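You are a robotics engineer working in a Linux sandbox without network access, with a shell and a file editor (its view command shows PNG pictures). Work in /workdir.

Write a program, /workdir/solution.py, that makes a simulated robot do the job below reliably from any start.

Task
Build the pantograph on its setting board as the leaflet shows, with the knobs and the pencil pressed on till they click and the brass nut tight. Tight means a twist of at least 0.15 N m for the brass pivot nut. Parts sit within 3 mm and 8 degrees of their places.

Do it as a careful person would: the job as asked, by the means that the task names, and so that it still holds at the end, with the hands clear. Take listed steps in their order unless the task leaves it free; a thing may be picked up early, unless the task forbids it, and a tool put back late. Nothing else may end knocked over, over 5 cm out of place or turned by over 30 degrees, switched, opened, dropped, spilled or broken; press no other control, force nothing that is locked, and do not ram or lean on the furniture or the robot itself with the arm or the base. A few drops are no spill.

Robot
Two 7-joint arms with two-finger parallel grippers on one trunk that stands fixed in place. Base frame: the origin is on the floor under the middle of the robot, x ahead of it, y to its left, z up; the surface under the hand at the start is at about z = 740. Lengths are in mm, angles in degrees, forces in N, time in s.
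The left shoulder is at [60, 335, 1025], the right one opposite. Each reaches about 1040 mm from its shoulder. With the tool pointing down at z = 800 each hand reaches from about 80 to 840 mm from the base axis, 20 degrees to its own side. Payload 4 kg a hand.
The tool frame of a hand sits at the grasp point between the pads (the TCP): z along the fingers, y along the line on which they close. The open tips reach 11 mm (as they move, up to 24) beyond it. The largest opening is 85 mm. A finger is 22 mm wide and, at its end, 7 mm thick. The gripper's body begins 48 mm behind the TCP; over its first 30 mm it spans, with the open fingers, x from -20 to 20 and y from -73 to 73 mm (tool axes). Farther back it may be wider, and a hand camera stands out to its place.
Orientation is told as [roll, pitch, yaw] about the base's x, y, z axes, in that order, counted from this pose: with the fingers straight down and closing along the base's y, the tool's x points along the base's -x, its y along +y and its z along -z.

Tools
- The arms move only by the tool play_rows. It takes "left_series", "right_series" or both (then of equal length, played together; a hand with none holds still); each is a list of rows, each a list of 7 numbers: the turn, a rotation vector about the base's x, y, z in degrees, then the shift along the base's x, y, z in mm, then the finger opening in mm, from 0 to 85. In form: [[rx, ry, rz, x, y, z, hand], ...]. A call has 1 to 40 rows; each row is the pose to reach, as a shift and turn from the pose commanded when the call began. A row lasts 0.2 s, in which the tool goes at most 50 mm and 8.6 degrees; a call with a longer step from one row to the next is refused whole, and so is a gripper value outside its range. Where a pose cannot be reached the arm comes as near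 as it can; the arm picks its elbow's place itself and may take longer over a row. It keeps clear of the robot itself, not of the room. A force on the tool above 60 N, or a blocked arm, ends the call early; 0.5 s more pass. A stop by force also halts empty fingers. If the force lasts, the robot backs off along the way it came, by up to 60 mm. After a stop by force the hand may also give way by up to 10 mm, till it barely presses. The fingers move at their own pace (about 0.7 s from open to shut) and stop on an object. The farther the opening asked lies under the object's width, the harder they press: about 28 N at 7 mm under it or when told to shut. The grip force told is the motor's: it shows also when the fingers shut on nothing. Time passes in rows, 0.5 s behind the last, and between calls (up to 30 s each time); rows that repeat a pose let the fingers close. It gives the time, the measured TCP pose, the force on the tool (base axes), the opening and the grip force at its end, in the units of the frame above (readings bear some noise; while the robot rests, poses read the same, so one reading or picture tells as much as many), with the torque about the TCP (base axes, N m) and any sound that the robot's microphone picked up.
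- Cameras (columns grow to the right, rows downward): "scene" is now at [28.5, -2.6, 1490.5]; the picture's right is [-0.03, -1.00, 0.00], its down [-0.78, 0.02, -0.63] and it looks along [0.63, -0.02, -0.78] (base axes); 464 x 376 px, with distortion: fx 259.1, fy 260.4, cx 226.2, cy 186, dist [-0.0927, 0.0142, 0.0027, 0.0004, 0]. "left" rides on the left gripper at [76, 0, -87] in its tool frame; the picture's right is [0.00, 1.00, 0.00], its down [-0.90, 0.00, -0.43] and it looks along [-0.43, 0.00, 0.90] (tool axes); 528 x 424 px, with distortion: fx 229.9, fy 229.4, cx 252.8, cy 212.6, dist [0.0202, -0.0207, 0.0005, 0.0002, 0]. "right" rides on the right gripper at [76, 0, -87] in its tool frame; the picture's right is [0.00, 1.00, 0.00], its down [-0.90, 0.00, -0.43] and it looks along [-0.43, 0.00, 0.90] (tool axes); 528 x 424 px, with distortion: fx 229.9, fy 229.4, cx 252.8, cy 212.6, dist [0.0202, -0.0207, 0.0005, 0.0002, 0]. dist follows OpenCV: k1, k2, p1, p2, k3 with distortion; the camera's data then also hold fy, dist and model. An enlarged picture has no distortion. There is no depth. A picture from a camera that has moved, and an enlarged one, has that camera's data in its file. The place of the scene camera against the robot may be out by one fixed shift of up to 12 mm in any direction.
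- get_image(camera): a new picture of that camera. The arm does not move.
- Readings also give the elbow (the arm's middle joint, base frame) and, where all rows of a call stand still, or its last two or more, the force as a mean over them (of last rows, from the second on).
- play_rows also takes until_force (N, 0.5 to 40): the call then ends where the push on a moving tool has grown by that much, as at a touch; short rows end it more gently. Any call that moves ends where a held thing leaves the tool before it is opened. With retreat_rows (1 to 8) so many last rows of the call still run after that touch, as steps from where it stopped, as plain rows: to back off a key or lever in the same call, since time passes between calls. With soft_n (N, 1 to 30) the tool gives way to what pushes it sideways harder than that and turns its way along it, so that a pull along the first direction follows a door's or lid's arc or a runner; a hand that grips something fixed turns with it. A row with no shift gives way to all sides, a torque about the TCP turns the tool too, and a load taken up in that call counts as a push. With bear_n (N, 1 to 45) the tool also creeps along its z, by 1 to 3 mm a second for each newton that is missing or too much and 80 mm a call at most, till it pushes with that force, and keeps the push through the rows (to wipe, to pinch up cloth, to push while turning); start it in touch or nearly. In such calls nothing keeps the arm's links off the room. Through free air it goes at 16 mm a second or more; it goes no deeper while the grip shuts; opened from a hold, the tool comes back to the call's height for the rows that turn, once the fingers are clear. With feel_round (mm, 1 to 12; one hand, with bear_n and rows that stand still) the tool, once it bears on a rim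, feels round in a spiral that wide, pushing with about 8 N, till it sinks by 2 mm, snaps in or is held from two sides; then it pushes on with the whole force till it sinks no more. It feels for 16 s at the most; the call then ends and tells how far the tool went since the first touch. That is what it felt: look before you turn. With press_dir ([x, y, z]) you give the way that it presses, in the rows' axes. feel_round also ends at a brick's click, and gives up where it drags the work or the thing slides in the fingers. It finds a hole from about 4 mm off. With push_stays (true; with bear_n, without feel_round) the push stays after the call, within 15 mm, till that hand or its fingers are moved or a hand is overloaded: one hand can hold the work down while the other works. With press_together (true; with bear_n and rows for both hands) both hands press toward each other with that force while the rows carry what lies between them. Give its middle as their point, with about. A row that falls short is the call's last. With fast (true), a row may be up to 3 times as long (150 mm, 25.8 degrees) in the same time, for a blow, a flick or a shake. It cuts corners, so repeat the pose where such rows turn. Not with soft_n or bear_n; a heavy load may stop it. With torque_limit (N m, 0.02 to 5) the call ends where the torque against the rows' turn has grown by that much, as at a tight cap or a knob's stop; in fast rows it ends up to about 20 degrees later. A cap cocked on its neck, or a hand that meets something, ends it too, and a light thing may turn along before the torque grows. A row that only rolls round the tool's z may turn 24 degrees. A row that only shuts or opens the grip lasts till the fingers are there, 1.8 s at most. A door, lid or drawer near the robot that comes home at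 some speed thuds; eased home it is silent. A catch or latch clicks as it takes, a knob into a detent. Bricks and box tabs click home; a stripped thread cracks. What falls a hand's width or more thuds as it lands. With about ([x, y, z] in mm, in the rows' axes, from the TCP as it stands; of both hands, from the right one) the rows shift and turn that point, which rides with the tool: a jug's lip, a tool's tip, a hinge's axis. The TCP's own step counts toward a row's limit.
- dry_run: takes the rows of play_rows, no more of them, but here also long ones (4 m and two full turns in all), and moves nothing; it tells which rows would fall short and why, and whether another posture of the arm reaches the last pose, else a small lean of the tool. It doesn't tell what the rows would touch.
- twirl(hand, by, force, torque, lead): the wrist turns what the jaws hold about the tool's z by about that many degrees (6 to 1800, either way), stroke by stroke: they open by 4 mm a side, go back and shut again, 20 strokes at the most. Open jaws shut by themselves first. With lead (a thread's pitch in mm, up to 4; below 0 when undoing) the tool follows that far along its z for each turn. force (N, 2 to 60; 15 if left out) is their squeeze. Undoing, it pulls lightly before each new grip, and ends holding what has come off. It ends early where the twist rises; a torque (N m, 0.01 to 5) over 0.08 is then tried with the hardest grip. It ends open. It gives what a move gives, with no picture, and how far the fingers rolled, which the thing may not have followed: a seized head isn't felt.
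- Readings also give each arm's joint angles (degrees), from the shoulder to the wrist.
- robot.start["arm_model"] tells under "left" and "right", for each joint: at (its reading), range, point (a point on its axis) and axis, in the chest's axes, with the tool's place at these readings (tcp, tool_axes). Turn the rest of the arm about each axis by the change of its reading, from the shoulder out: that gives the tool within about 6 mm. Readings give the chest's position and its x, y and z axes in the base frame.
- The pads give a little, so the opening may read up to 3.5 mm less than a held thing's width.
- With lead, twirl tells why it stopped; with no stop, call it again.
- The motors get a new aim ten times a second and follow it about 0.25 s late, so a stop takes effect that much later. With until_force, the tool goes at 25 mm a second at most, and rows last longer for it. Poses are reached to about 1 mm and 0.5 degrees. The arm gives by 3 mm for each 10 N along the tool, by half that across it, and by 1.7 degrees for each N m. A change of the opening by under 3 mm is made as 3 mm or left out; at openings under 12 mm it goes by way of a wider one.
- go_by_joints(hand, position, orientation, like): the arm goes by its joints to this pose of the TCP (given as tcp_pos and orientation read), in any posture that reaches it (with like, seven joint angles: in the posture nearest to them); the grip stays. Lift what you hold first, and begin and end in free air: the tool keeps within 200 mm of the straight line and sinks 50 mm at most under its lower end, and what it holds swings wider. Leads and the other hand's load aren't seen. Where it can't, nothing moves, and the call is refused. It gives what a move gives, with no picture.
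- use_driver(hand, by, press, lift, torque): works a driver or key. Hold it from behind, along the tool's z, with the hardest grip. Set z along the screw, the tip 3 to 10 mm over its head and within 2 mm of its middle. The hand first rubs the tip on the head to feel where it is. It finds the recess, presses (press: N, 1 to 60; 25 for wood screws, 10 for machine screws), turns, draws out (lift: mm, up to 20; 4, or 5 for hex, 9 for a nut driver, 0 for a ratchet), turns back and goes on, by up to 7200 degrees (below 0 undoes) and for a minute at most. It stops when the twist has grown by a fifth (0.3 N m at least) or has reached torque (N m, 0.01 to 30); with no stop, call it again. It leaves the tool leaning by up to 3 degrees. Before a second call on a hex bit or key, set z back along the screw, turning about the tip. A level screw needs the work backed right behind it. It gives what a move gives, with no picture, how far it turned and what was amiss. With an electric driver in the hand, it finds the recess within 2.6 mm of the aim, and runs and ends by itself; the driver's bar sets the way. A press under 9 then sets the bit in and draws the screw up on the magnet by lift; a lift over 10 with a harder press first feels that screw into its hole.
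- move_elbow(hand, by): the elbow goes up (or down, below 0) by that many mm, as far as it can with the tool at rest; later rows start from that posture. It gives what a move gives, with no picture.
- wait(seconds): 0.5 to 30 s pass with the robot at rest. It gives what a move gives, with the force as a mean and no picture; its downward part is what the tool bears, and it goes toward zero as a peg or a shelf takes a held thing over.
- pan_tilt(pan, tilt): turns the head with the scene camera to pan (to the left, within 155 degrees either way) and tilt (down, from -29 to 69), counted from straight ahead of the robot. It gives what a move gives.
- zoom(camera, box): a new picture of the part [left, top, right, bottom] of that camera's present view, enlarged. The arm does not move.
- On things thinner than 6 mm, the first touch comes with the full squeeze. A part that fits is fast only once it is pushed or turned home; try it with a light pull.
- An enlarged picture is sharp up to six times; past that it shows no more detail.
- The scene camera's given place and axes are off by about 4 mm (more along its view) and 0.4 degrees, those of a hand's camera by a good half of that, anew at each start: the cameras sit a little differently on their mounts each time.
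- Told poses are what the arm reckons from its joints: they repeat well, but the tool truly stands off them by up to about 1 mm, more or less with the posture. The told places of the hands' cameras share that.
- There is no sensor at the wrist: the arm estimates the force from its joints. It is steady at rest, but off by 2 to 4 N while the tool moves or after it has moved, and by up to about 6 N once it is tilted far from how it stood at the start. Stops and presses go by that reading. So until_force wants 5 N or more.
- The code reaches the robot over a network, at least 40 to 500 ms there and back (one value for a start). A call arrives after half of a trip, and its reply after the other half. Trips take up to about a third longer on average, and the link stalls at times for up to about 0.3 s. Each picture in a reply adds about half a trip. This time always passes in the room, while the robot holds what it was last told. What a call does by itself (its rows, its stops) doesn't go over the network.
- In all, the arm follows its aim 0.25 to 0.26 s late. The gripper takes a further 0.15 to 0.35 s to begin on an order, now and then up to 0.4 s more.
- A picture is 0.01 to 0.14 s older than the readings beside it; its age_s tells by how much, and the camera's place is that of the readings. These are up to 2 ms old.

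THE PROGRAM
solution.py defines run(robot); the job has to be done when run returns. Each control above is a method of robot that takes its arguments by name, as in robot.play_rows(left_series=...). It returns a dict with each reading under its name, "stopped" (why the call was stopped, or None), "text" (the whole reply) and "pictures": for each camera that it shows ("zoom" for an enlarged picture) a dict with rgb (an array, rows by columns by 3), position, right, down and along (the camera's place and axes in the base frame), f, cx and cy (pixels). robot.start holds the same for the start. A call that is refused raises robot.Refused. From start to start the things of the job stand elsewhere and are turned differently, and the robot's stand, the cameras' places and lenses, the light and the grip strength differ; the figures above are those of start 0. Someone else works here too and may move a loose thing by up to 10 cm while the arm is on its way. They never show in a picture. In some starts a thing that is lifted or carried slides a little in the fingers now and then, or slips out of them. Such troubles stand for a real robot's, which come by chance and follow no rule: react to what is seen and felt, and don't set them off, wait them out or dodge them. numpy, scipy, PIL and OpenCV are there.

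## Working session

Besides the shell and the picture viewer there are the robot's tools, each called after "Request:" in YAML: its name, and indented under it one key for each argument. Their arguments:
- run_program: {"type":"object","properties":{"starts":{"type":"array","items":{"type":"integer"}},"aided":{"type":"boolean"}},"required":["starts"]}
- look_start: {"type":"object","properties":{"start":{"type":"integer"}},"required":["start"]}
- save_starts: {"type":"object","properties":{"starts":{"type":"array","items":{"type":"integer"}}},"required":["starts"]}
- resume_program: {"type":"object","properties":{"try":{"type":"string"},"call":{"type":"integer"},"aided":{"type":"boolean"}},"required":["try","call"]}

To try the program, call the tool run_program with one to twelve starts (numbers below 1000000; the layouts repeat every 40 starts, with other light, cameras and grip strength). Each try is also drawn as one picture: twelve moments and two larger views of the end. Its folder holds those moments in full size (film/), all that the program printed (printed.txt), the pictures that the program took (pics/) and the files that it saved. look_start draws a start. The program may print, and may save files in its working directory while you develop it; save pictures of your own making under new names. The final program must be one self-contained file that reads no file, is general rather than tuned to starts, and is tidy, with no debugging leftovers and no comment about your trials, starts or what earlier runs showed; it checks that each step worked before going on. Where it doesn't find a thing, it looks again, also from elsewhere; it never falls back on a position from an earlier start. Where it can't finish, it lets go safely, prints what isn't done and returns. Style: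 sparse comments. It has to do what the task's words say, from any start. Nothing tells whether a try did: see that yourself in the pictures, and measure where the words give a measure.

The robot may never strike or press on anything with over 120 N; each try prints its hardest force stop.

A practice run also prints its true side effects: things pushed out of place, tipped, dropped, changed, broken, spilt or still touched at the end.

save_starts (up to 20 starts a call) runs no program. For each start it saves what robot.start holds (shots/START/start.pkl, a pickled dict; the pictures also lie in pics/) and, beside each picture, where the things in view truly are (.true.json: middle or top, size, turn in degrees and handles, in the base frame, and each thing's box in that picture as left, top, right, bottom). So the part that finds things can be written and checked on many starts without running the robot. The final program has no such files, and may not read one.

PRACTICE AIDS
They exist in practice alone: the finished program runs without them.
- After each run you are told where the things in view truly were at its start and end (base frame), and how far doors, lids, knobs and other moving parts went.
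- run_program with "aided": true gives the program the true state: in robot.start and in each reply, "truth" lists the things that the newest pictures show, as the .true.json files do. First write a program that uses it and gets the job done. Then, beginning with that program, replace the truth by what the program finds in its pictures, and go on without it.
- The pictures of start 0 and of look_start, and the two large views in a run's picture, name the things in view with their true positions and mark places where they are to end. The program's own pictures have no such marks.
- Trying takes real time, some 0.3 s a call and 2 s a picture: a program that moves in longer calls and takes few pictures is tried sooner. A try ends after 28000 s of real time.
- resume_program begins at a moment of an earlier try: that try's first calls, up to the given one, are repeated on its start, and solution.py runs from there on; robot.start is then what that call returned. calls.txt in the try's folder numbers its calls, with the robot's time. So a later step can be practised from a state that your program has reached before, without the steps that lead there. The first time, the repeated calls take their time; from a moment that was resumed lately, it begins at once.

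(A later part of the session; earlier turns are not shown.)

```bash
cd /workdir && cat src/80_handle.py src/60_cell.py
```

```text
def outline_points(shape, pose, margin):
    points = apply(pose, shape.skin[::7])
    return np.vstack([points + step for step in around(np.zeros(3), margin)])


def glance(cell, arm, part, freedom):
    """The part's pose by one picture from where the hand is, or None if it is not near its known pose."""
    view = arm.shoot(outline_points(part.shape, part.pose, 8)).among(cell.ground(part))
    seen = refine([view], part.shape, part.pose, freedom=freedom)
    score = match([view], part.shape, seen)
    note("glance", (seen - part.pose)[:3, 3], turn_of(seen[:3, :3] @ part.pose[:3, :3].T), "score", score)  # DEV
    keep("hover", [view], shape=NAMES[part.shape], guess=part.pose, pose=seen, score=score)  # DEV
    return seen if score > 0.4 else None


def pick(cell, part, plan):
    """Checks that the part is still there, and takes it."""
    arm, shape = plan.arm, part.shape
    onward = carry_poses(arm, cell.ground(part), part, plan.pick, plan.place, plan.width)
    cell.go(arm, shifted(plan.pick, HOVER * UP), opening=max(plan.opening[0], 45), then=onward)
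    round_and_upright = isinstance(shape, Turned) and abs(part.tilt - 90) > 80
    seen = glance(cell, arm, part, LEVEL if round_and_upright else LEVEL_AND_YAW)
    if seen is None:
        raise Trouble(f"the {NAMES[shape]} has moved")
    tool, part.pose = seen @ inverse(part.pose) @ plan.pick, seen
    arm.move(shifted(tool, min(2 * shape.half, 30) * UP), opening=plan.opening[0])
    if arm.feel(tool, 9)["stopped"] and (arm.pose - tool)[2, 3] > 2:
        raise Trouble(f"the fingers met something at the {NAMES[shape]}")
    if np.linalg.norm((arm.pose - tool)[:3, 3]) > 1.2:
        arm.move(tool)
    arm.fingers(0)
    note("  closed", arm.width, arm.read("grip_force"), (arm.pose - tool)[:3, 3], arm.force)  # DEV
    if not plan.width - 4 < arm.width < plan.width + 2:
        raise Trouble(f"the fingers did not get the {NAMES[shape]}")
    miss = (inverse(arm.pose) @ tool)[:3, 3] * (1, 0, 1)
    cell.held, cell.grip = part, shifted(inverse(plan.place) @ plan.target, miss)


def sight_in_hand(cell, also=()):
    """Measures how the held part sits between the fingers, by a picture that shows these points too."""
    arm, shape = cell.working, cell.held.shape
    if not cell.holding:
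        raise Trouble(f"the {NAMES[shape]} has slipped out")
    guess, axes = arm.pose @ cell.grip, arm.pose[:3, :3]
    view = arm.shoot(np.vstack([outline_points(shape, guess, 10), *also]))
    turns = axes[:, 1:] if isinstance(shape, Bar) else axes[:, 1:2]
    freedom = np.block([[axes, np.zeros(turns.shape)], [np.zeros((3, 3)), turns]])

    def fit(start):
        pose = refine([view], shape, start, (1.2, 0.9, 0.6, 0.4, 0.3, 0.2, 0.2, 0.2), freedom)
        return match([view], shape, pose, 0.2), pose

    score, pose = fit(guess)
    slides = box_of_shifts(14, 0, 14) @ axes.T
    swings = [frame(turn(axes[:, 1], a) @ guess[:3, :3], guess[:3, 3])
              for a in np.arange(-16, 16.1) * min(5, 100 / shape.reach)]
    others = [fit(start) for start in coarse_search([view], shape, swings, slides)[:8]]
    note("in hand", (pose - guess)[:3, 3] @ axes, (turn_of(pose[:3, :3] @ guess[:3, :3].T) @ axes)[1], "score", score, max(o[0] for o in others), "width", arm.width)  # DEV
    score, pose = max([(score + 0.06, pose)] + others, key=lambda option: option[0])
    if np.linalg.norm((pose - guess)[:3, 3]) > 2: note("  SLID", (pose - guess)[:3, 3] @ axes, (turn_of(pose[:3, :3] @ guess[:3, :3].T) @ axes)[1])  # DEV
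    keep("hand", [view], shape=NAMES[shape], guess=guess, pose=pose, score=score)  # DEV
    if score < 0.33:
        raise Trouble(f"the {NAMES[shape]} does not show in the hand")
    cell.grip = inverse(arm.pose) @ pose
    return view


def offset_of(view, marks):
    """How far the marks of a place show beside where they should be."""
    total, weights = np.zeros(3), 1.0
    for shape, pose in marks:
        seen = refine([view], shape, pose, (1.0, 0.7, 0.5, 0.3, 0.2, 0.2), LEVEL)
        score, shift = match([view], shape, seen, 0.2), (seen - pose)[:3, 3]
        note("  mark", shift, score)  # DEV
        if score > 0.4 and np.linalg.norm(shift) < 2.5:
            weight = (score * view.scale(pose[:3, 3])) ** 2
            total, weights = total + weight * shift, weights + weight
    return total / weights


def tool_for(cell, target, planned):
    """The tool pose, near the planned one, that brings the held part to the target, or None if it has no room."""
    if isinstance(cell.held.shape, Bar):
        tool = min(target @ cell.held.shape.spins @ inverse(cell.grip), key=lambda t: angle(t[:3, 0], planned[:3, 0]))
    else:
        axis = planned[:3, :3] @ cell.grip[:3, 2]
        axes = turn(cross(axis, target[:3, 2]), angle(axis, target[:3, 2])) @ planned[:3, :3]
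        tool = frame(axes, target[:3, 3] - axes @ cell.grip[:3, 3])
    roomy = np.isfinite(cell.ground().squeeze(shifted(tool, 2.5 * UP), [cell.working.width]))
    return tool if roomy and cell.working.predict([tool]) is not None else None


def revised(cell, plan, targets, extras):
    """The plan for a part that sits in the fingers otherwise than was planned."""
    tools = targets @ inverse(cell.grip)
    _, i, opening = best_stance([plan.arm], cell.ground(), tools, extras, plan.arm.width)
    note("  revised", tool_angles(tools[i]), targets[i][:3, 3], angle(targets[i][:3, 2], UP))  # DEV
    return plan._replace(place=tools[i], target=targets[i], opening=(plan.opening[0], opening))


def let_go(cell, opening):
    arm, part = cell.working, cell.held
    part.pose = tidy_pose(part.shape, arm.pose @ cell.grip)
    arm.play([arm.pose])
    arm.fingers(opening)
    cell.held = None
    if abs(arm.pose[2, 1]) > 0.4:
        # One finger is under the part, and would lift it.
        arm.move(arm.pose @ frame(at=-25 * UP), speed=8)
    arm.back_off(HOVER)


def set_down(cell, plan):
    arm, part = plan.arm, cell.held
    for _ in range(3):
        cell.go(arm, shifted(plan.place, 25 * UP))
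        sight_in_hand(cell)
        tool = tool_for(cell, plan.target, plan.place)
        if tool is not None:
            arm.move(shifted(tool, 8 * UP))
            arm.feel(shifted(tool, -0.3 * UP), 6, speed=2)
            note("set down", (arm.pose - tool)[:3, 3], arm.force)  # DEV
            return let_go(cell, plan.opening[1])
        plan = revised(cell, plan, *resting_places(arm, cell.ground(), part))
    raise Trouble(f"the {NAMES[part.shape]} cannot be set down")


def hand_over(cell, plan):
    """Passes the upright bar to the other hand, which takes it from its other face."""
    giver, back = plan.arm, frame(at=-110 * UP)
    taker = idle = next(arm for arm in cell.arms if arm is not giver)
    cell.go(giver, plan.place)
    sight_in_hand(cell)
    pose = giver.pose @ cell.grip
    rise = 50 if (giver.pose - pose)[2, 3] < 25 else -50
    tool = shifted(pose @ rolled(180) @ inverse(cell.grip) @ frame(at=3 * UP), rise * UP)
    if taker.predict([tool @ back, tool]) is None:
        raise Trouble(f"the {taker.name} arm does not reach the bar")
    try:
        taker.move(tool @ back, opening=50)
        taker.feel(tool, 12, speed=5)
        taker.fingers(0)
        note("  taken", taker.width, (taker.pose - tool)[:3, 3], taker.force, giver.force)  # DEV
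        if abs(taker.width - plan.width) > 4:
            raise Trouble("the other hand did not get the bar")
        cell.working, cell.grip, idle = taker, inverse(taker.pose) @ pose, giver
    finally:
        idle.fingers(50)
        idle.move(idle.pose @ back, speed=20)
        cell.rest(idle, cell.PARKED)
    return revised(cell, plan._replace(arm=taker), *places_on_rests(cell.ground(), cell.held.shape))


def seat(cell, plan, step):
    """Lowers the held part into or onto its place and lets go."""
    arm, shape = plan.arm, step.shape
    marks = [outline_points(mark, pose, 4) for mark, pose in step.marks]
    home = step.rest + min(0.3 * (step.travel - step.rest), 2.5)
    engaged = step.travel - max(3, step.travel / 4)
    # Feeling round would swing the pencil in the fingers, so its tip probes along the line of sight instead.
    for attempt, probe in enumerate((0, 3, -3, 5.5, -5.5)):
        ahead = unit(plan.place[:3, 0] * (1, 1, 0))
        cell.go(arm, shifted(plan.place, (step.travel + 18) * UP - 16 * ahead * bool(step.marks)))
        offset = offset_of(sight_in_hand(cell, marks), step.marks) + probe * ahead * (shape is PENCIL)
        tool = tool_for(cell, shifted(plan.target, offset), plan.place)
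        if tool is None:
            plan = revised(cell, plan, step.pose @ shape.spins, 0)
            continue

        def gap():
            return (arm.pose - tool)[2, 3]

        arm.move(shifted(tool, (step.travel + 10) * UP))
        arm.move(shifted(tool, (step.travel + 4) * UP))
        arm.feel(shifted(tool, (step.rest - 3) * UP), 8, speed=3)
        note("  felt", (arm.pose - tool)[:3, 3], arm.force, turn_of(arm.pose[:3, :3] @ tool[:3, :3].T))  # DEV
        last = np.inf
        while home < gap() < last - 1 and cell.holding:
            last = gap()
            arm.bear(8)
            note("  bore", (arm.pose - tool)[:3, 3], arm.force)  # DEV
        if gap() > home and cell.holding and (gap() < engaged - 1 or shape is NUT or attempt and shape is not PENCIL):
            arm.bear(9, feel_round=3.5)
            note("  felt round", (arm.pose - tool)[:3, 3], arm.force, turn_of(arm.pose[:3, :3] @ tool[:3, :3].T))  # DEV
        if not cell.holding:
            raise Trouble(f"the {NAMES[shape]} has slipped out")
        # What has begun to go on is not lifted again: it would take the work along.
        if shape is NUT:
            arm.twirl(360)
        if shape is NUT or gap() < engaged:
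            return let_go(cell, plan.opening[1])
        arm.back_off(12)
    raise Trouble(f"the {NAMES[shape]} does not go into its place")


def touch(cell, arm, tool):
    """Lowers the shut fingertips to a pose until they meet something."""
    cell.go(arm, shifted(tool, 25 * UP), then=[tool])
    arm.fingers(0)
    arm.move(shifted(tool, 9 * UP))
    arm.feel(shifted(tool, -4 * UP), 6, speed=3)


def press(cell, part, clicks):
    """Presses a part home with the shut fingertips, and tells whether more than so many clicks have been heard."""
    top = [part.at + part.shape.half * UP]
    arms = sorted(cell.arms, key=lambda arm: arm is not cell.working)
    try:
        arm, tool = fingertips_on(arms[:1], cell.ground(part), top, [0])
    except Trouble:
        arm, tool = fingertips_on(arms[1:], cell.ground(part), top, [0])
    touch(cell, arm, tool)
    for force in (15, 20, 26, 33):
        arm.bear(force)
        height = (arm.pose - tool)[2, 3]
        note("  pressed", force, tool_angles(tool), (arm.pose - tool)[:3, 3], arm.force)  # DEV
        if cell.link.clicks > clicks or height < -5:
            break
    arm.back_off(HOVER + force / 2)
    if abs(height) > 4:
        raise Trouble(f"the {NAMES[part.shape]} is not at the right height")
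    return cell.link.clicks > clicks


def drag(cell, part, doubt):
    """Slides a part that the fingers have no room to take into the open, under the shut fingertips."""
    arm, tool, shift = best_drag(cell.arms, cell.ground(part), part, doubt)
    note("== drag", NAMES[part.shape], arm.name, part.at, part.tilt, "tool", tool[:3, 3], tool_angles(tool), "by", shift)  # DEV
    touch(cell, arm, tool)
    note("  touched", (arm.pose - tool)[:3, 3], arm.force)  # DEV
    if abs((arm.pose - tool)[2, 3]) < 5:
        arm.bear(7)
        arm.bear(7, shift)
        part.pose = shifted(part.pose, (arm.pose - tool)[:3, 3] * (1, 1, 0))
        note("  dragged", (arm.pose - tool)[:3, 3], arm.force)  # DEV
    arm.back_off(HOVER)


def tighten(cell, part):
    """Screws the nut down, and tells whether it holds the twist."""
    width = 2 * NUT.grips[0][1]
    tools = part.pose @ NUT.spins @ frame(TOOL_DOWN, (tip_of(width) - 2) * UP)
    arm, i, opening = best_stance(cell.arms, cell.ground(part), tools, 0, width)
    cell.go(arm, shifted(tools[i], 25 * UP), opening=opening, then=[tools[i]])
    if arm.feel(tools[i], 9)["stopped"] and (arm.pose - tools[i])[2, 3] > 2:
        raise Trouble("the fingers met something at the brass nut")
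    tight = any(arm.twirl(1080)["stopped"] for _ in range(4)) and arm.twirl(60)["stopped"]
    arm.fingers(opening)
    arm.back_off(HOVER)
    return "torque" in str(tight)


def recover(cell, plan):
    """Leaves the hand empty and clear after a failed move; a part that is still held is set down."""
    arm = cell.working
    if cell.held:
        arm.stay(3)
        note("  recover", arm.pose[:3, 3], arm.width)  # DEV
        cell.held.pose = arm.pose @ cell.grip
    if cell.holding:
        try:
            arm.back_off(20)
            set_down(cell, revised(cell, plan, *resting_places(arm, cell.ground(), cell.held)))
        except Trouble as why:
            note("recover:", why)  # DEV
            put_back(cell, plan)
    elif cell.held:
        fall = cell.ground().over(cell.held.at) - 10
        cell.held.pose = shifted(cell.held.pose, -fall * UP)
    cell.held = None
    arm.fingers(max(arm.width, *plan.opening))
    arm.back_off(50)


def put_back(cell, plan):
    """Lowers what is held where it was taken, or failing that where the hand is."""
    arm = cell.working
    try:
        cell.go(arm, shifted(plan.pick, 30 * UP))
        arm.feel(plan.pick, 6, speed=2)
    except Trouble:
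        arm.feel(shifted(arm.pose, (TABLE - arm.pose[2, 3]) * UP), 6)
    cell.held.pose = arm.pose @ cell.grip


def eye_pose(arm, target, distance, sideways, lean, ahead, twist=0):
    """A tool pose with the camera at that distance from the target, so many degrees to its side and beyond it."""
    bearing = turn(UP, heading(target - arm.shoulder))
    axes = turn(bearing[:, 1], -lean) @ tool_axes(arm.easy_yaw(target) + twist)
    eye = target + distance * bearing @ unit(vec(np.tan(np.radians(ahead)), np.tan(np.radians(sideways)), 1))
    return frame(axes, eye - axes @ CAMERA_AT)


class Cell:
    """The robot and what it knows of the table. One arm works at a time while the other is parked."""

    PARKED = 45

    def __init__(self, robot):
        self.link = Link(robot)
        self.arms = [Arm(self.link, name) for name in ("left", "right")]
        self.scene = Camera(self.link, "scene")
        self.bare = Ground()
        self.parts, self.hints, self.doubtful, self.failures = [], [], [], []
        self.head = self.working = self.held = self.grip = None

    @property
    def holding(self):
        return self.held is not None and self.working.width > 2.5

    def forget(self, part):
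        """Gives up the part's pose, keeping it as a hint where to look first."""
        if part in self.parts:
            self.parts.remove(part)
            self.hints.append((part.shape, part.pose))
            self.failures.append(part.at)

    def lacks(self, shape):
        return sum(part.shape is shape for part in self.parts) < KIT[shape]

    def ground(self, without=None):
        return self.bare.under([part for part in self.parts if part is not (without or self.held)])

    def way(self, arm, goal):
        load = [apply(self.grip, self.held.shape.skin[::5])] if self.held else []
        return route(arm, self.ground(), arm.pose, goal, max(arm.opening, arm.width), *load)

    def rest(self, arm, outward=0):
        """Takes the hand up and away, and the arm back to its elbow-up posture."""
        joints = arm.rest_joints(outward)
        pose = arm.base @ arm.forward(joints)[0]
        inward = unit((arm.shoulder - arm.pose[:3, 3]) * (1, 1, 0))
        rise = max(170 - arm.pose[2, 3], 0) * UP
        for goal in (pose, shifted(arm.pose, rise + 90 * inward), shifted(arm.pose, rise)):
            try:
                way = self.way(arm, goal)
                if arm.predict(way) is not None:
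                    arm.move(*way)
                    break
            except Trouble as why:
                note("rest:", why)  # DEV
                continue
        if np.abs(arm.joints - joints).max() > 20:
            arm.take_posture(joints)

    def park(self):
        if self.working:
            self.rest(self.working, self.PARKED)
        self.working = None

    def use(self, arm):
        if self.working is not arm:
            self.park()
            self.working = arm

    def go(self, arm, goal, opening=None, then=()):
        """Moves to the goal clear of everything, in a posture from which the later poses can be reached too."""
        self.use(arm)
        way = self.way(arm, goal)
        if arm.predict(way + list(then)) is None or arm.drifted() and self.held is None:
            note("reset", arm.joints)  # DEV
            self.rest(arm)
            way = self.way(arm, goal)
            if arm.predict(way) is None:
                raise Trouble(f"the {arm.name} arm does not reach there")
        if opening is not None and len(way) > 1 and arm.pose[2, 3] < way[0][2, 3]:
            arm.move(way.pop(0))
        arm.move(*way, opening=opening)

    def scene_view(self, points):
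        return self.scene.shoot(self.scene.base @ self.head, points)

    def locate_board(self):
        for arm in self.arms:
            arm.take_posture(arm.rest_joints(self.PARKED))
        for tilt in (52, 46, 58):
            self.link.call("pan_tilt", pan=0, tilt=tilt)
            self.head = Camera.told(self.link.call("get_image", camera="scene")["pictures"]["scene"])
            view = self.scene_view(np.array([(x, y, BOARD_TOP) for x in (400, 880) for y in (-360, 360)]))
            score, board = find_board(view, vec(640, 0, BOARD_TOP), 220, np.arange(-25, 25.1))
            if score > 0.55:
                for camera in [self.scene] + [arm.camera for arm in self.arms]:
                    camera.base = inverse(board)
                return
        raise Trouble("the setting board does not show")

    def calibrate(self):
        self.locate_board()
        holes = np.vstack([around(hole, 30) for hole in HOLES])
        overview = self.scene_view(holes)
        behind = self.scene_view(np.array([(x, y, z) for x, z in ((140, TABLE), (400, 250)) for y in (-330, 330)]))
        for arm in self.arms[::-1]:
            views, offsets = [], []
            for sideways, lean, ahead, twist in ((20, 20, 0, 0), (-20, 20, -5, 0), (0, 20, -10, -75),
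                                                 (0, 45, -25, 0), (0, 20, -10, 75)):
                pose = eye_pose(arm, vec(5, -30, 0), 280, sideways * arm.side, lean, ahead, twist * arm.side)
                try:
                    self.go(arm, pose, opening=85)
                    views.append(arm.shoot(holes))
                    offsets.append(arm.offset_in(views[-1]))
                except Trouble as why:
                    note("cal view:", why)  # DEV
                    continue
            calibrate(arm.camera, views, 2.5, [20, 20, 1.5, 2])
            arm.offset, arm.aim = np.mean(offsets, 0), None
            note("  offset", arm.offset, np.std(offsets, 0), "board", inverse(arm.base)[:3, 3])  # DEV
            keep("cal", views)  # DEV
        self.scene.base = self.arms[0].camera.base
        calibrate(self.scene, [overview], 8, [0.1, 0.1, 0.1, 0.02])
        self.scene.place(behind)
        keep("leaflet", [behind])  # DEV
        self.bare = Ground(find_leaflet(behind))

    def views_of(self, at, radius):
        """Two pictures of a place by the hand that gets there best, from either side."""
        ground, choices = self.ground(), []
        for arm in self.arms:
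            pair = []
            for side in (-1, 1):
                options = []
                for sideways, lean in itertools.product((24, 13, 35), (0, 10, 20, 30, 40)):
                    pose = eye_pose(arm, at, 240 + radius / 2, side * sideways, lean, 12 - lean)
                    price = arm.strain(pose) + lean / 20 + abs(sideways - 24) / 8
                    options.append((price + 3 * ground.squeeze(pose, [85]), pose))
                pair.append(min(options, key=lambda option: option[0]))
            price = pair[0][0] + pair[1][0] - 2.0 * (arm is self.working) - arm.side * at[1] / 100
            choices.append((price, arm, [pose for _, pose in pair]))
        price, arm, poses = min(choices, key=lambda choice: choice[0])
        if not np.isfinite(price):
            raise Trouble("no hand gets a view of that place")
        views = []
        for pose in sorted(poses, key=lambda p: np.linalg.norm((p - arm.pose)[:3, 3])):
            self.go(arm, pose, opening=85)
            views.append(arm.shoot(around(at, radius)))
        return views
```

```bash
cd /workdir && cat src/10_geom.py src/20_shapes.py src/55_world.py
```

```text
import collections
import copy
import functools
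import itertools

import cv2
import numpy as np
from scipy.optimize import least_squares
from scipy.spatial.transform import Rotation

AHEAD, SIDE, UP = np.eye(3)


def vec(*values):
    return np.array(values, float)


def unit(v):
    return v / np.maximum(np.linalg.norm(v, axis=-1, keepdims=True), 1e-12)


def cross(a, b):
    return a[..., [1, 2, 0]] * b[..., [2, 0, 1]] - a[..., [2, 0, 1]] * b[..., [1, 2, 0]]


def turn(axis, degrees):
    return cv2.Rodrigues(unit(np.asarray(axis, float)) * np.radians(degrees))[0]


def turn_of(matrix):
    return Rotation.from_matrix(matrix).as_rotvec(degrees=True)


def angle(a, b):
    return np.degrees(np.arccos(np.clip((unit(a) * unit(b)).sum(-1), -1, 1)))


def heading(v):
    return np.degrees(np.arctan2(v[..., 1], v[..., 0]))


def wrap(degrees):
    return (degrees + 180) % 360 - 180


def excess(value, limit):
    return np.maximum(value - limit, 0)


def frame(axes=None, at=(0, 0, 0)):
    pose = np.eye(4)
    if axes is not None:
        pose[:3, :3] = axes
    pose[:3, 3] = at
    return pose


def shifted(pose, by):
    return frame(at=by) @ pose


def apply(pose, points):
    return np.asarray(points, float) @ pose[:3, :3].T + pose[:3, 3]


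def inverse(pose):
    return frame(pose[:3, :3].T, -pose[:3, :3].T @ pose[:3, 3])


def level_pose(x, y, z, yaw):
    return frame(turn(UP, yaw), (x, y, z))


def rolled(degrees):
    return frame(turn(AHEAD, degrees))


def axes_along(z):
    x = unit(cross(vec(0, 1, 0) if abs(z[1]) < 0.9 else vec(1, 0, 0), z))
    return np.column_stack([x, cross(z, x), z])


def circle(count):
    t = (np.arange(count) + 0.5) * 2 * np.pi / count
    return np.column_stack([np.cos(t), np.sin(t), 0 * t])


def ring(centre, radius, spacing=1.2):
    """Points and tangents of a level circle."""
    c = circle(max(10, int(2 * np.pi * radius / spacing)))
    return np.asarray(centre, float) + radius * c, cross(UP, c)


class Turned:
    """A solid of revolution about z, with its origin at the middle of its height.

    Grips are (bottom, top, radius) of the walls to take it by. Faces are (bottom, top, radius) of the two level
    faces to take it by when it lies, with the radius down to which both are clear.
    """

    def __init__(self, profile, bores=(), grips=(), faces=None):
        r, z = np.array(profile, float).T
        self.half = z[-1] / 2
        self.r, self.z = r, z - self.half
        self.steps = self.z + 1e-4 * np.arange(len(z))
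        self.faces = faces
        self.reach = np.hypot(self.r, self.z).max()
        self.bores = [(radius, height - self.half) for radius, height in bores]
        self.spins = np.array([level_pose(0, 0, 0, yaw) for yaw in range(0, 360, 15)])
        self.slants, self.offsets = range(0, 181, 15), (0, -4, 4, -8, 8)
        self.grips = [((np.arange(low, high, 0.5) + 0.25 - self.half)[:, None] * UP, radius, 0.0)
                      for low, high, radius in grips]
        circles = [c for c in zip(self.r, self.z) if c[0] > 1] + self.bores
        rings = [ring((0, 0, height), radius) for radius, height in circles]
        self.ring_points, self.ring_tangents = map(np.vstack, zip(*rings))
        flanks = []
        for r0, z0, r1, z1 in zip(self.r, self.z, self.r[1:], self.z[1:]):
            count = int(np.ceil((z1 - z0) / 1.2))
            for t in (np.arange(count) + 0.5) / max(count, 1):
                flanks.append((r0 + t * (r1 - r0), z0 + t * (z1 - z0), (r1 - r0) / (z1 - z0)))
        self.flanks = np.array(flanks).T
        self.skin = np.vstack([ring((0, 0, h), radius, 2.0)[0] for radius, h, _ in flanks] + [self.ring_points])

    def contains(self, points, margin=0.0):
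        radius = np.interp(points[..., 2], self.steps, self.r, left=-9, right=-9)
        return np.hypot(points[..., 0], points[..., 1]) < radius + margin

    def outline(self, eye):
        """Points and tangents of all edges that may show from the eye."""
        r, z, slope = self.flanks
        cosine = (r + slope * (eye[2] - z)) / max(np.hypot(*eye[:2]), 1e-6)
        r, z, slope, cosine = (a[np.abs(cosine) < 1] for a in (r, z, slope, cosine))
        points, tangents = [self.ring_points], [self.ring_tangents]
        for side in (-1, 1):
            t = np.arctan2(eye[1], eye[0]) + side * np.arccos(cosine)
            points.append(np.column_stack([r * np.cos(t), r * np.sin(t), z]))
            tangents.append(np.column_stack([slope * np.cos(t), slope * np.sin(t), 1 + 0 * t]))
        return np.vstack(points), np.vstack(tangents)


class Bar:
    """A flat bar along x, with its origin in the middle; the pencil's socket stands on its -x end."""

    def __init__(self, length, holes, socket=False):
        self.extent = vec(length / 2, 10, 4)
        self.half, self.reach, self.socket = 4.0, length / 2 + 1, socket
        self.spins = np.array([level_pose(0, 0, 0, yaw) for yaw in ((0,) if socket else (0, 180))])
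        self.slants, self.offsets = range(-30, 31, 10), (0,)
        flank = np.array([(x, 0, z) for x in (-9, -3, 3, 9) for z in np.linspace(-3.4, 3.4, 6)])
        self.grips = [(flank + (x, 0, 0), 10, abs(x) / 25 + 12 * (abs(x) > 50))
                      for x in (0, -18, 18, -32, 32, -50, 50, -70, 70, -90, 90, -110, 110) if abs(x) < length / 2 - 9]
        edges = [ring((x, 0, z), 3.5, 0.7) for x in holes for z in (-4, 4)]
        for z, side in itertools.product((-4, 4), (-1, 1)):
            for first, along, count in ((vec(0, 10 * side, z), 0, length // 4), (vec(side * length / 2, 0, z), 1, 14)):
                way = np.eye(3)[along]
                points = first + np.linspace(-0.95, 0.95, count)[:, None] * way * self.extent
                edges.append((points, np.tile(way, (count, 1))))
        self.skin = box_points(-self.extent, self.extent, 2.0)
        if socket:
            edges += [ring(SOCKET_AT + z * UP, radius) for radius, z in ((3.9, 0), (9, 0), (9, -12))]
            self.skin = np.vstack([self.skin, ring(SOCKET_AT, 9)[0], ring(SOCKET_AT, 6)[0]])
        self.points, self.tangents = map(np.vstack, zip(*edges))

    def contains(self, points, margin=0.0):
        inside = (np.abs(points) < self.extent + margin).all(-1)
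        if self.socket:
            off = points - SOCKET_AT
            radius = np.hypot(off[..., 0], off[..., 1])
            inside = (inside | (radius < 9 + margin) & (np.abs(off[..., 2] + 6) < 6 + margin)) & (radius > 3.8)
        return inside

    def outline(self, eye):
        return self.points, self.tangents


class Sheet:
    """A rectangle that leans back along x, with its origin at the middle of its foot."""

    def __init__(self, width, height, lean):
        self.width, self.rise = width, 1 / np.tan(np.radians(lean))
        across, up = width * SIDE, height * turn(SIDE, lean)[:, 2]
        t = np.linspace(0.02, 0.98, 40)[:, None]
        self.points = np.vstack([t * across, t * across + up, t * up, t * up + across]) - across / 2
        self.tangents = np.repeat(unit(np.array([across, across, up, up])), len(t), 0)

    def contains(self, points, margin=0.0):
        return np.zeros(points.shape[:-1], bool)

    def outline(self, eye):
        return self.points, self.tangents


def box_points(low, high, spacing):
    """Points on the faces of a box."""
    ranges = [np.linspace(a, b, int(np.ceil((b - a) / spacing)) + 1) for a, b in zip(low, high)]
    points = np.stack(np.meshgrid(*ranges), -1).reshape(-1, 3)
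    return points[((points == low) | (points == high)).any(1)]


def visible_edges(shape, pose, eye):
    local = apply(inverse(pose), eye)
    points, tangents = shape.outline(local)
    along = points[:, None] + unit(local - points)[:, None] * SIGHT_STEPS[:, None]
    free = ~shape.contains(along, -0.05).any(1)
    return apply(pose, points[free]), tangents[free] @ pose[:3, :3].T


SIGHT_STEPS = np.geomspace(0.4, 45, 14)
SOCKET_AT = vec(-110, 0, 16)
STEM = [(6, 13), (11, 13), (11, 25), (3, 25), (3, 47), (1.5, 48.5)]
STEM_GRIPS = [(13, 25, 11), (28, 46.5, 3)]
GLIDE = Turned([(4, 0), (6, 2)] + STEM, grips=STEM_GRIPS, faces=(13, 25, 6))
TRACER = Turned([(0.8, 0), (6, 6)] + STEM, grips=STEM_GRIPS, faces=(13, 25, 6))
KNOB = Turned([(8.95, 0), (8.95, 12), (7, 14)], bores=[(3.15, 0)], grips=[(0, 12, 9)], faces=(0, 14, 0))
NUT = Turned([(7, 0), (7, 4), (13.8, 4), (13.8, 14)], bores=[(3.25, 0), (3.25, 14)],
             grips=[(4, 14, 14)], faces=(0, 14, 0))
PENCIL = Turned([(0.1, 0), (0.95, 3.7), (3.7, 15.3), (3.7, 53.4), (6.95, 53.4), (6.95, 67.4), (3.7, 67.4), (3.7, 93.4)],
                grips=[(53.4, 67.4, 7), (71, 92, 3.7), (26, 49, 3.7)], faces=(53.4, 67.4, 3.7))
SOCKET = Turned([(9, 0), (9, 12)], bores=[(3.9, 12)])
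POST = Turned([(16, 0), (11, 12), (3, 12), (3, 26.5), (1.8, 28)])
LEAFLET = Sheet(424, 302, 30)
LONG_BAR = Bar(246, (-110, 0, 110))
PENCIL_BAR = Bar(246, (0, 110), socket=True)
SHORT_BAR = Bar(136, (-55, 55))
NAMES = {GLIDE: "white glide", TRACER: "red tracer", SHORT_BAR: "short bar", LONG_BAR: "plain long bar",
         PENCIL_BAR: "pencil bar", KNOB: "knob", NUT: "brass nut", PENCIL: "pencil"}
KIT = dict.fromkeys(NAMES, 1) | {GLIDE: 3, SHORT_BAR: 2, KNOB: 4}


def fixed_boxes():
    """The tray with its furniture, as (x0, x1, y0, y1, top)."""
    boxes = [(-180, 130, -420, 420, TRAY), (-120, 120, -175, 175, 0),
             (-135, 85, 360, 390, -2), (89, 111, -311, -289, 36)]
    for side in (-1, 1):
        boxes += [(x - 4, x + 4, side * y - 19, side * y + 19, -12)
                  for x, y in ((-110, 225), (60, 225), (-60, 290), (10, 290))]
        boxes += [(x - 14, x + 14, side * 170 - 14, side * 170 + 14, -10) for x in (-115, 115)]
    return np.array(boxes + [(x - 3, x + 3, -388, -382, -15) for x in np.linspace(-135, 95, 5)], float)


FIXED = fixed_boxes()
WELLS = [(x, 375, 6.5, -18) for x in (-115, -55, 5, 65)] + [(100, -300, 4, -19)]
WELLS += [(x, y, HOLE_RADIUS, -16) for x, y, _ in HOLES]
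HOLDER_AT = vec(100, -300, 36)
IN_HOLDER = frame(at=HOLDER_AT + (PENCIL.half - 53.4) * UP)
LOOSE_TOP = TRAY + 2 * GLIDE.half
REST_AT = PENCIL_AT + 0.305 * (RIGHT_AT - PENCIL_AT)
ON_BOARD = [apply(level_pose(*REST_AT, heading(RIGHT_AT - PENCIL_AT)), box_points((-8, -9, 0), (8, 9, 20), 2)),
            POST.skin + PIVOT_AT + POST.half * UP]
SKIN_OF_HAND = np.vstack([box_points(low, high, 11) for low, high in HAND_BOXES])


class Part:
    """A part of the kit whose pose is known."""

    def __init__(self, shape, pose):
        self.shape, self.pose = shape, pose
        self.step, self.fast, self.moves = None, False, 0

    @property
    def at(self):
        return self.pose[:3, 3]

    @property
    def tilt(self):
        return angle(self.pose[:3, 2], UP)


class Ground:
    """A map of heights over the table, bare at first. A leaflet that was not found may be anywhere behind the tray."""

    CORNER, CELLS = vec(-420, -800), (900, 1600)

    def __init__(self, leaflet=None):
        self.heights = np.full(self.CELLS, TABLE, np.float32)
        for x0, x1, y0, y1, top in FIXED:
            (i0, j0), (i1, j1) = self.cells(np.array([[x0, y0], [x1, y1]])).T
            np.maximum(self.heights[i0:i1, j0:j1], top, out=self.heights[i0:i1, j0:j1])
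        for x, y, radius, bottom in WELLS:
            cv2.circle(self.heights, self.cells(vec(x, y))[::-1].tolist(), int(radius), bottom, -1)
        for points in ON_BOARD:
            self.add(points)
        foot, span = (level_pose(135, 0, TABLE, 0), 620) if leaflet is None else (leaflet, LEAFLET.width + 10)
        x, y = np.moveaxis((np.dstack(np.indices(self.CELLS)) + self.CORNER - foot[:2, 3]) @ foot[:2, :2], -1, 0)
        slope = np.minimum(TABLE + LEAFLET.rise * (x + 4), 245) - 999 * (np.abs(y) > span / 2)
        self.heights = np.maximum(self.heights, slope).astype(np.float32)
        self.bare, self.parts, self.grown = self, [], {}

    def under(self, parts):
        """The same ground with these parts on it."""
        ground = copy.copy(self)
        ground.heights, ground.parts, ground.grown = self.heights.copy(), parts, {}
        for part in sorted(parts, key=lambda part: part.at[2]):
            ground.add(apply(part.pose, part.shape.skin))
            if part.shape is PENCIL_BAR and part.step:
                cv2.circle(ground.heights, self.cells(PENCIL_AT)[::-1].tolist(), 3, -16, -1)
        return ground

    def cells(self, points):
        index = np.round(points[..., :2] - self.CORNER).astype(int)
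        return np.moveaxis(np.clip(index, 0, np.array(self.CELLS) - 1), -1, 0)

    def add(self, points):
        for step in ((0, 0, 0), (0.6, 0.6, 0), (-0.6, 0.6, 0), (0.6, -0.6, 0), (-0.6, -0.6, 0)):
            np.maximum.at(self.heights, tuple(self.cells(points + step)), points[:, 2].astype(np.float32))

    def over(self, points, margin=0):
        """How high the points are over the highest thing within the margin, or the lowest if that is negative."""
        if margin not in self.grown:
            form = cv2.MORPH_ELLIPSE if margin < 6 else cv2.MORPH_RECT
            disc = cv2.getStructuringElement(form, (2 * abs(margin) + 1,) * 2)
            self.grown[margin] = (cv2.dilate if margin > 0 else cv2.erode)(self.heights, disc)
        return points[..., 2] - self.grown[margin][tuple(self.cells(points))]

    def hides(self, points, eye):
        along = points[..., None, :] + unit(eye - points)[..., None, :] * SIGHT_STEPS[5:, None]
        return (self.over(along, -1) < -1.5).any(-1)

    def bears(self, shape, pose):
        """Whether a part could rest there, neither afloat nor sunk into anything."""
        skin, core = apply(pose, shape.skin), apply(pose, shape.skin[::9] / 2)
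        if self.over(skin, 4).min() > 5 or np.percentile(self.bare.over(skin, -4), 2) < -4.5:
            return False
        inside = [part.shape.contains(apply(inverse(part.pose), core)) for part in self.parts]
        return np.any(inside + [self.bare.over(core) < -1], 0).mean() < 0.3

    def squeeze(self, tool, openings):
        """A price for how little room the gripper has at a pose; infinite where it would touch."""
        if self.over(apply(tool, SKIN_OF_HAND), 10).min() < 6:
            return np.inf
        fingers = apply(tool, np.vstack([skin_of_fingers(round(w)) for w in openings]))
        return min(price + clearance_price(self.over(fingers, margin).min())
                   for margin, price in ((5, 0.0), (3, 1.0), (2, 3.0), (1, 7.0)))

    def open_spots(self):
        """Level places on the tray and the board, as (point, distance to the nearest edge)."""
        level = cv2.morphologyEx(self.heights, cv2.MORPH_GRADIENT, np.ones((3, 3))) < 0.5
        room = cv2.distanceTransform(level.astype(np.uint8), cv2.DIST_L2, 3)
        grid = np.stack(np.meshgrid(np.arange(-170, 121, 10.0), np.arange(-410, 411, 10.0)), -1).reshape(-1, 2)
        index = tuple(self.cells(grid))
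        return [(vec(*xy, z), float(r)) for xy, z, r in zip(grid, self.heights[index], room[index])
                if r > 19 and (abs(z) < 0.1 or abs(z - TRAY) < 0.1)]


def clearance_price(height):
    return np.where(height > 1.2, 0.8 * excess(3.5, height), np.inf)


@functools.lru_cache(maxsize=None)
def skin_of_fingers(opening):
    boxes = finger_boxes(opening)
    points = np.vstack([box_points(low, high, 3 if high[2] > tip_of(opening) - 1 else 6) for low, high in boxes])
    return points[points[:, 2] > -50]


def route(arm, ground, start, goal, opening, load=np.empty((0, 3))):
    """Waypoints up, across and down, as low as is safe. The load is given as points in the tool frame."""
    hand = np.vstack([skin_of_fingers(round(opening))[::3], SKIN_OF_HAND[::2]])
    droop = np.r_[np.zeros(len(hand)), 4 + 0.1 * np.linalg.norm(load, axis=1)][:, None] * UP
    points = np.vstack([hand, load])

    def free(first, last):
        swept = np.array([apply(pose, points) - droop for pose in [first] + arm.between(first, last, 15, 5)])
        return swept[..., 2].min() > LOOSE_TOP + 6 and ground.over(swept, 12).min() > 8

    if np.linalg.norm((goal - start)[:2, 3]) < 4 and np.abs(goal - start)[:3, :3].max() < 0.03:
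        return [goal]
    for height in min(start[2, 3], goal[2, 3]) + np.r_[0:90:10, 90:300:25]:
        first, last = (shifted(pose, excess(height, pose[2, 3]) * UP) for pose in (start, goal))
        if free(first, last):
            return [p for p, end in ((first, start), (last, goal)) if p[2, 3] > end[2, 3] + 1] + [goal]
    raise Trouble("there is no free way")
```

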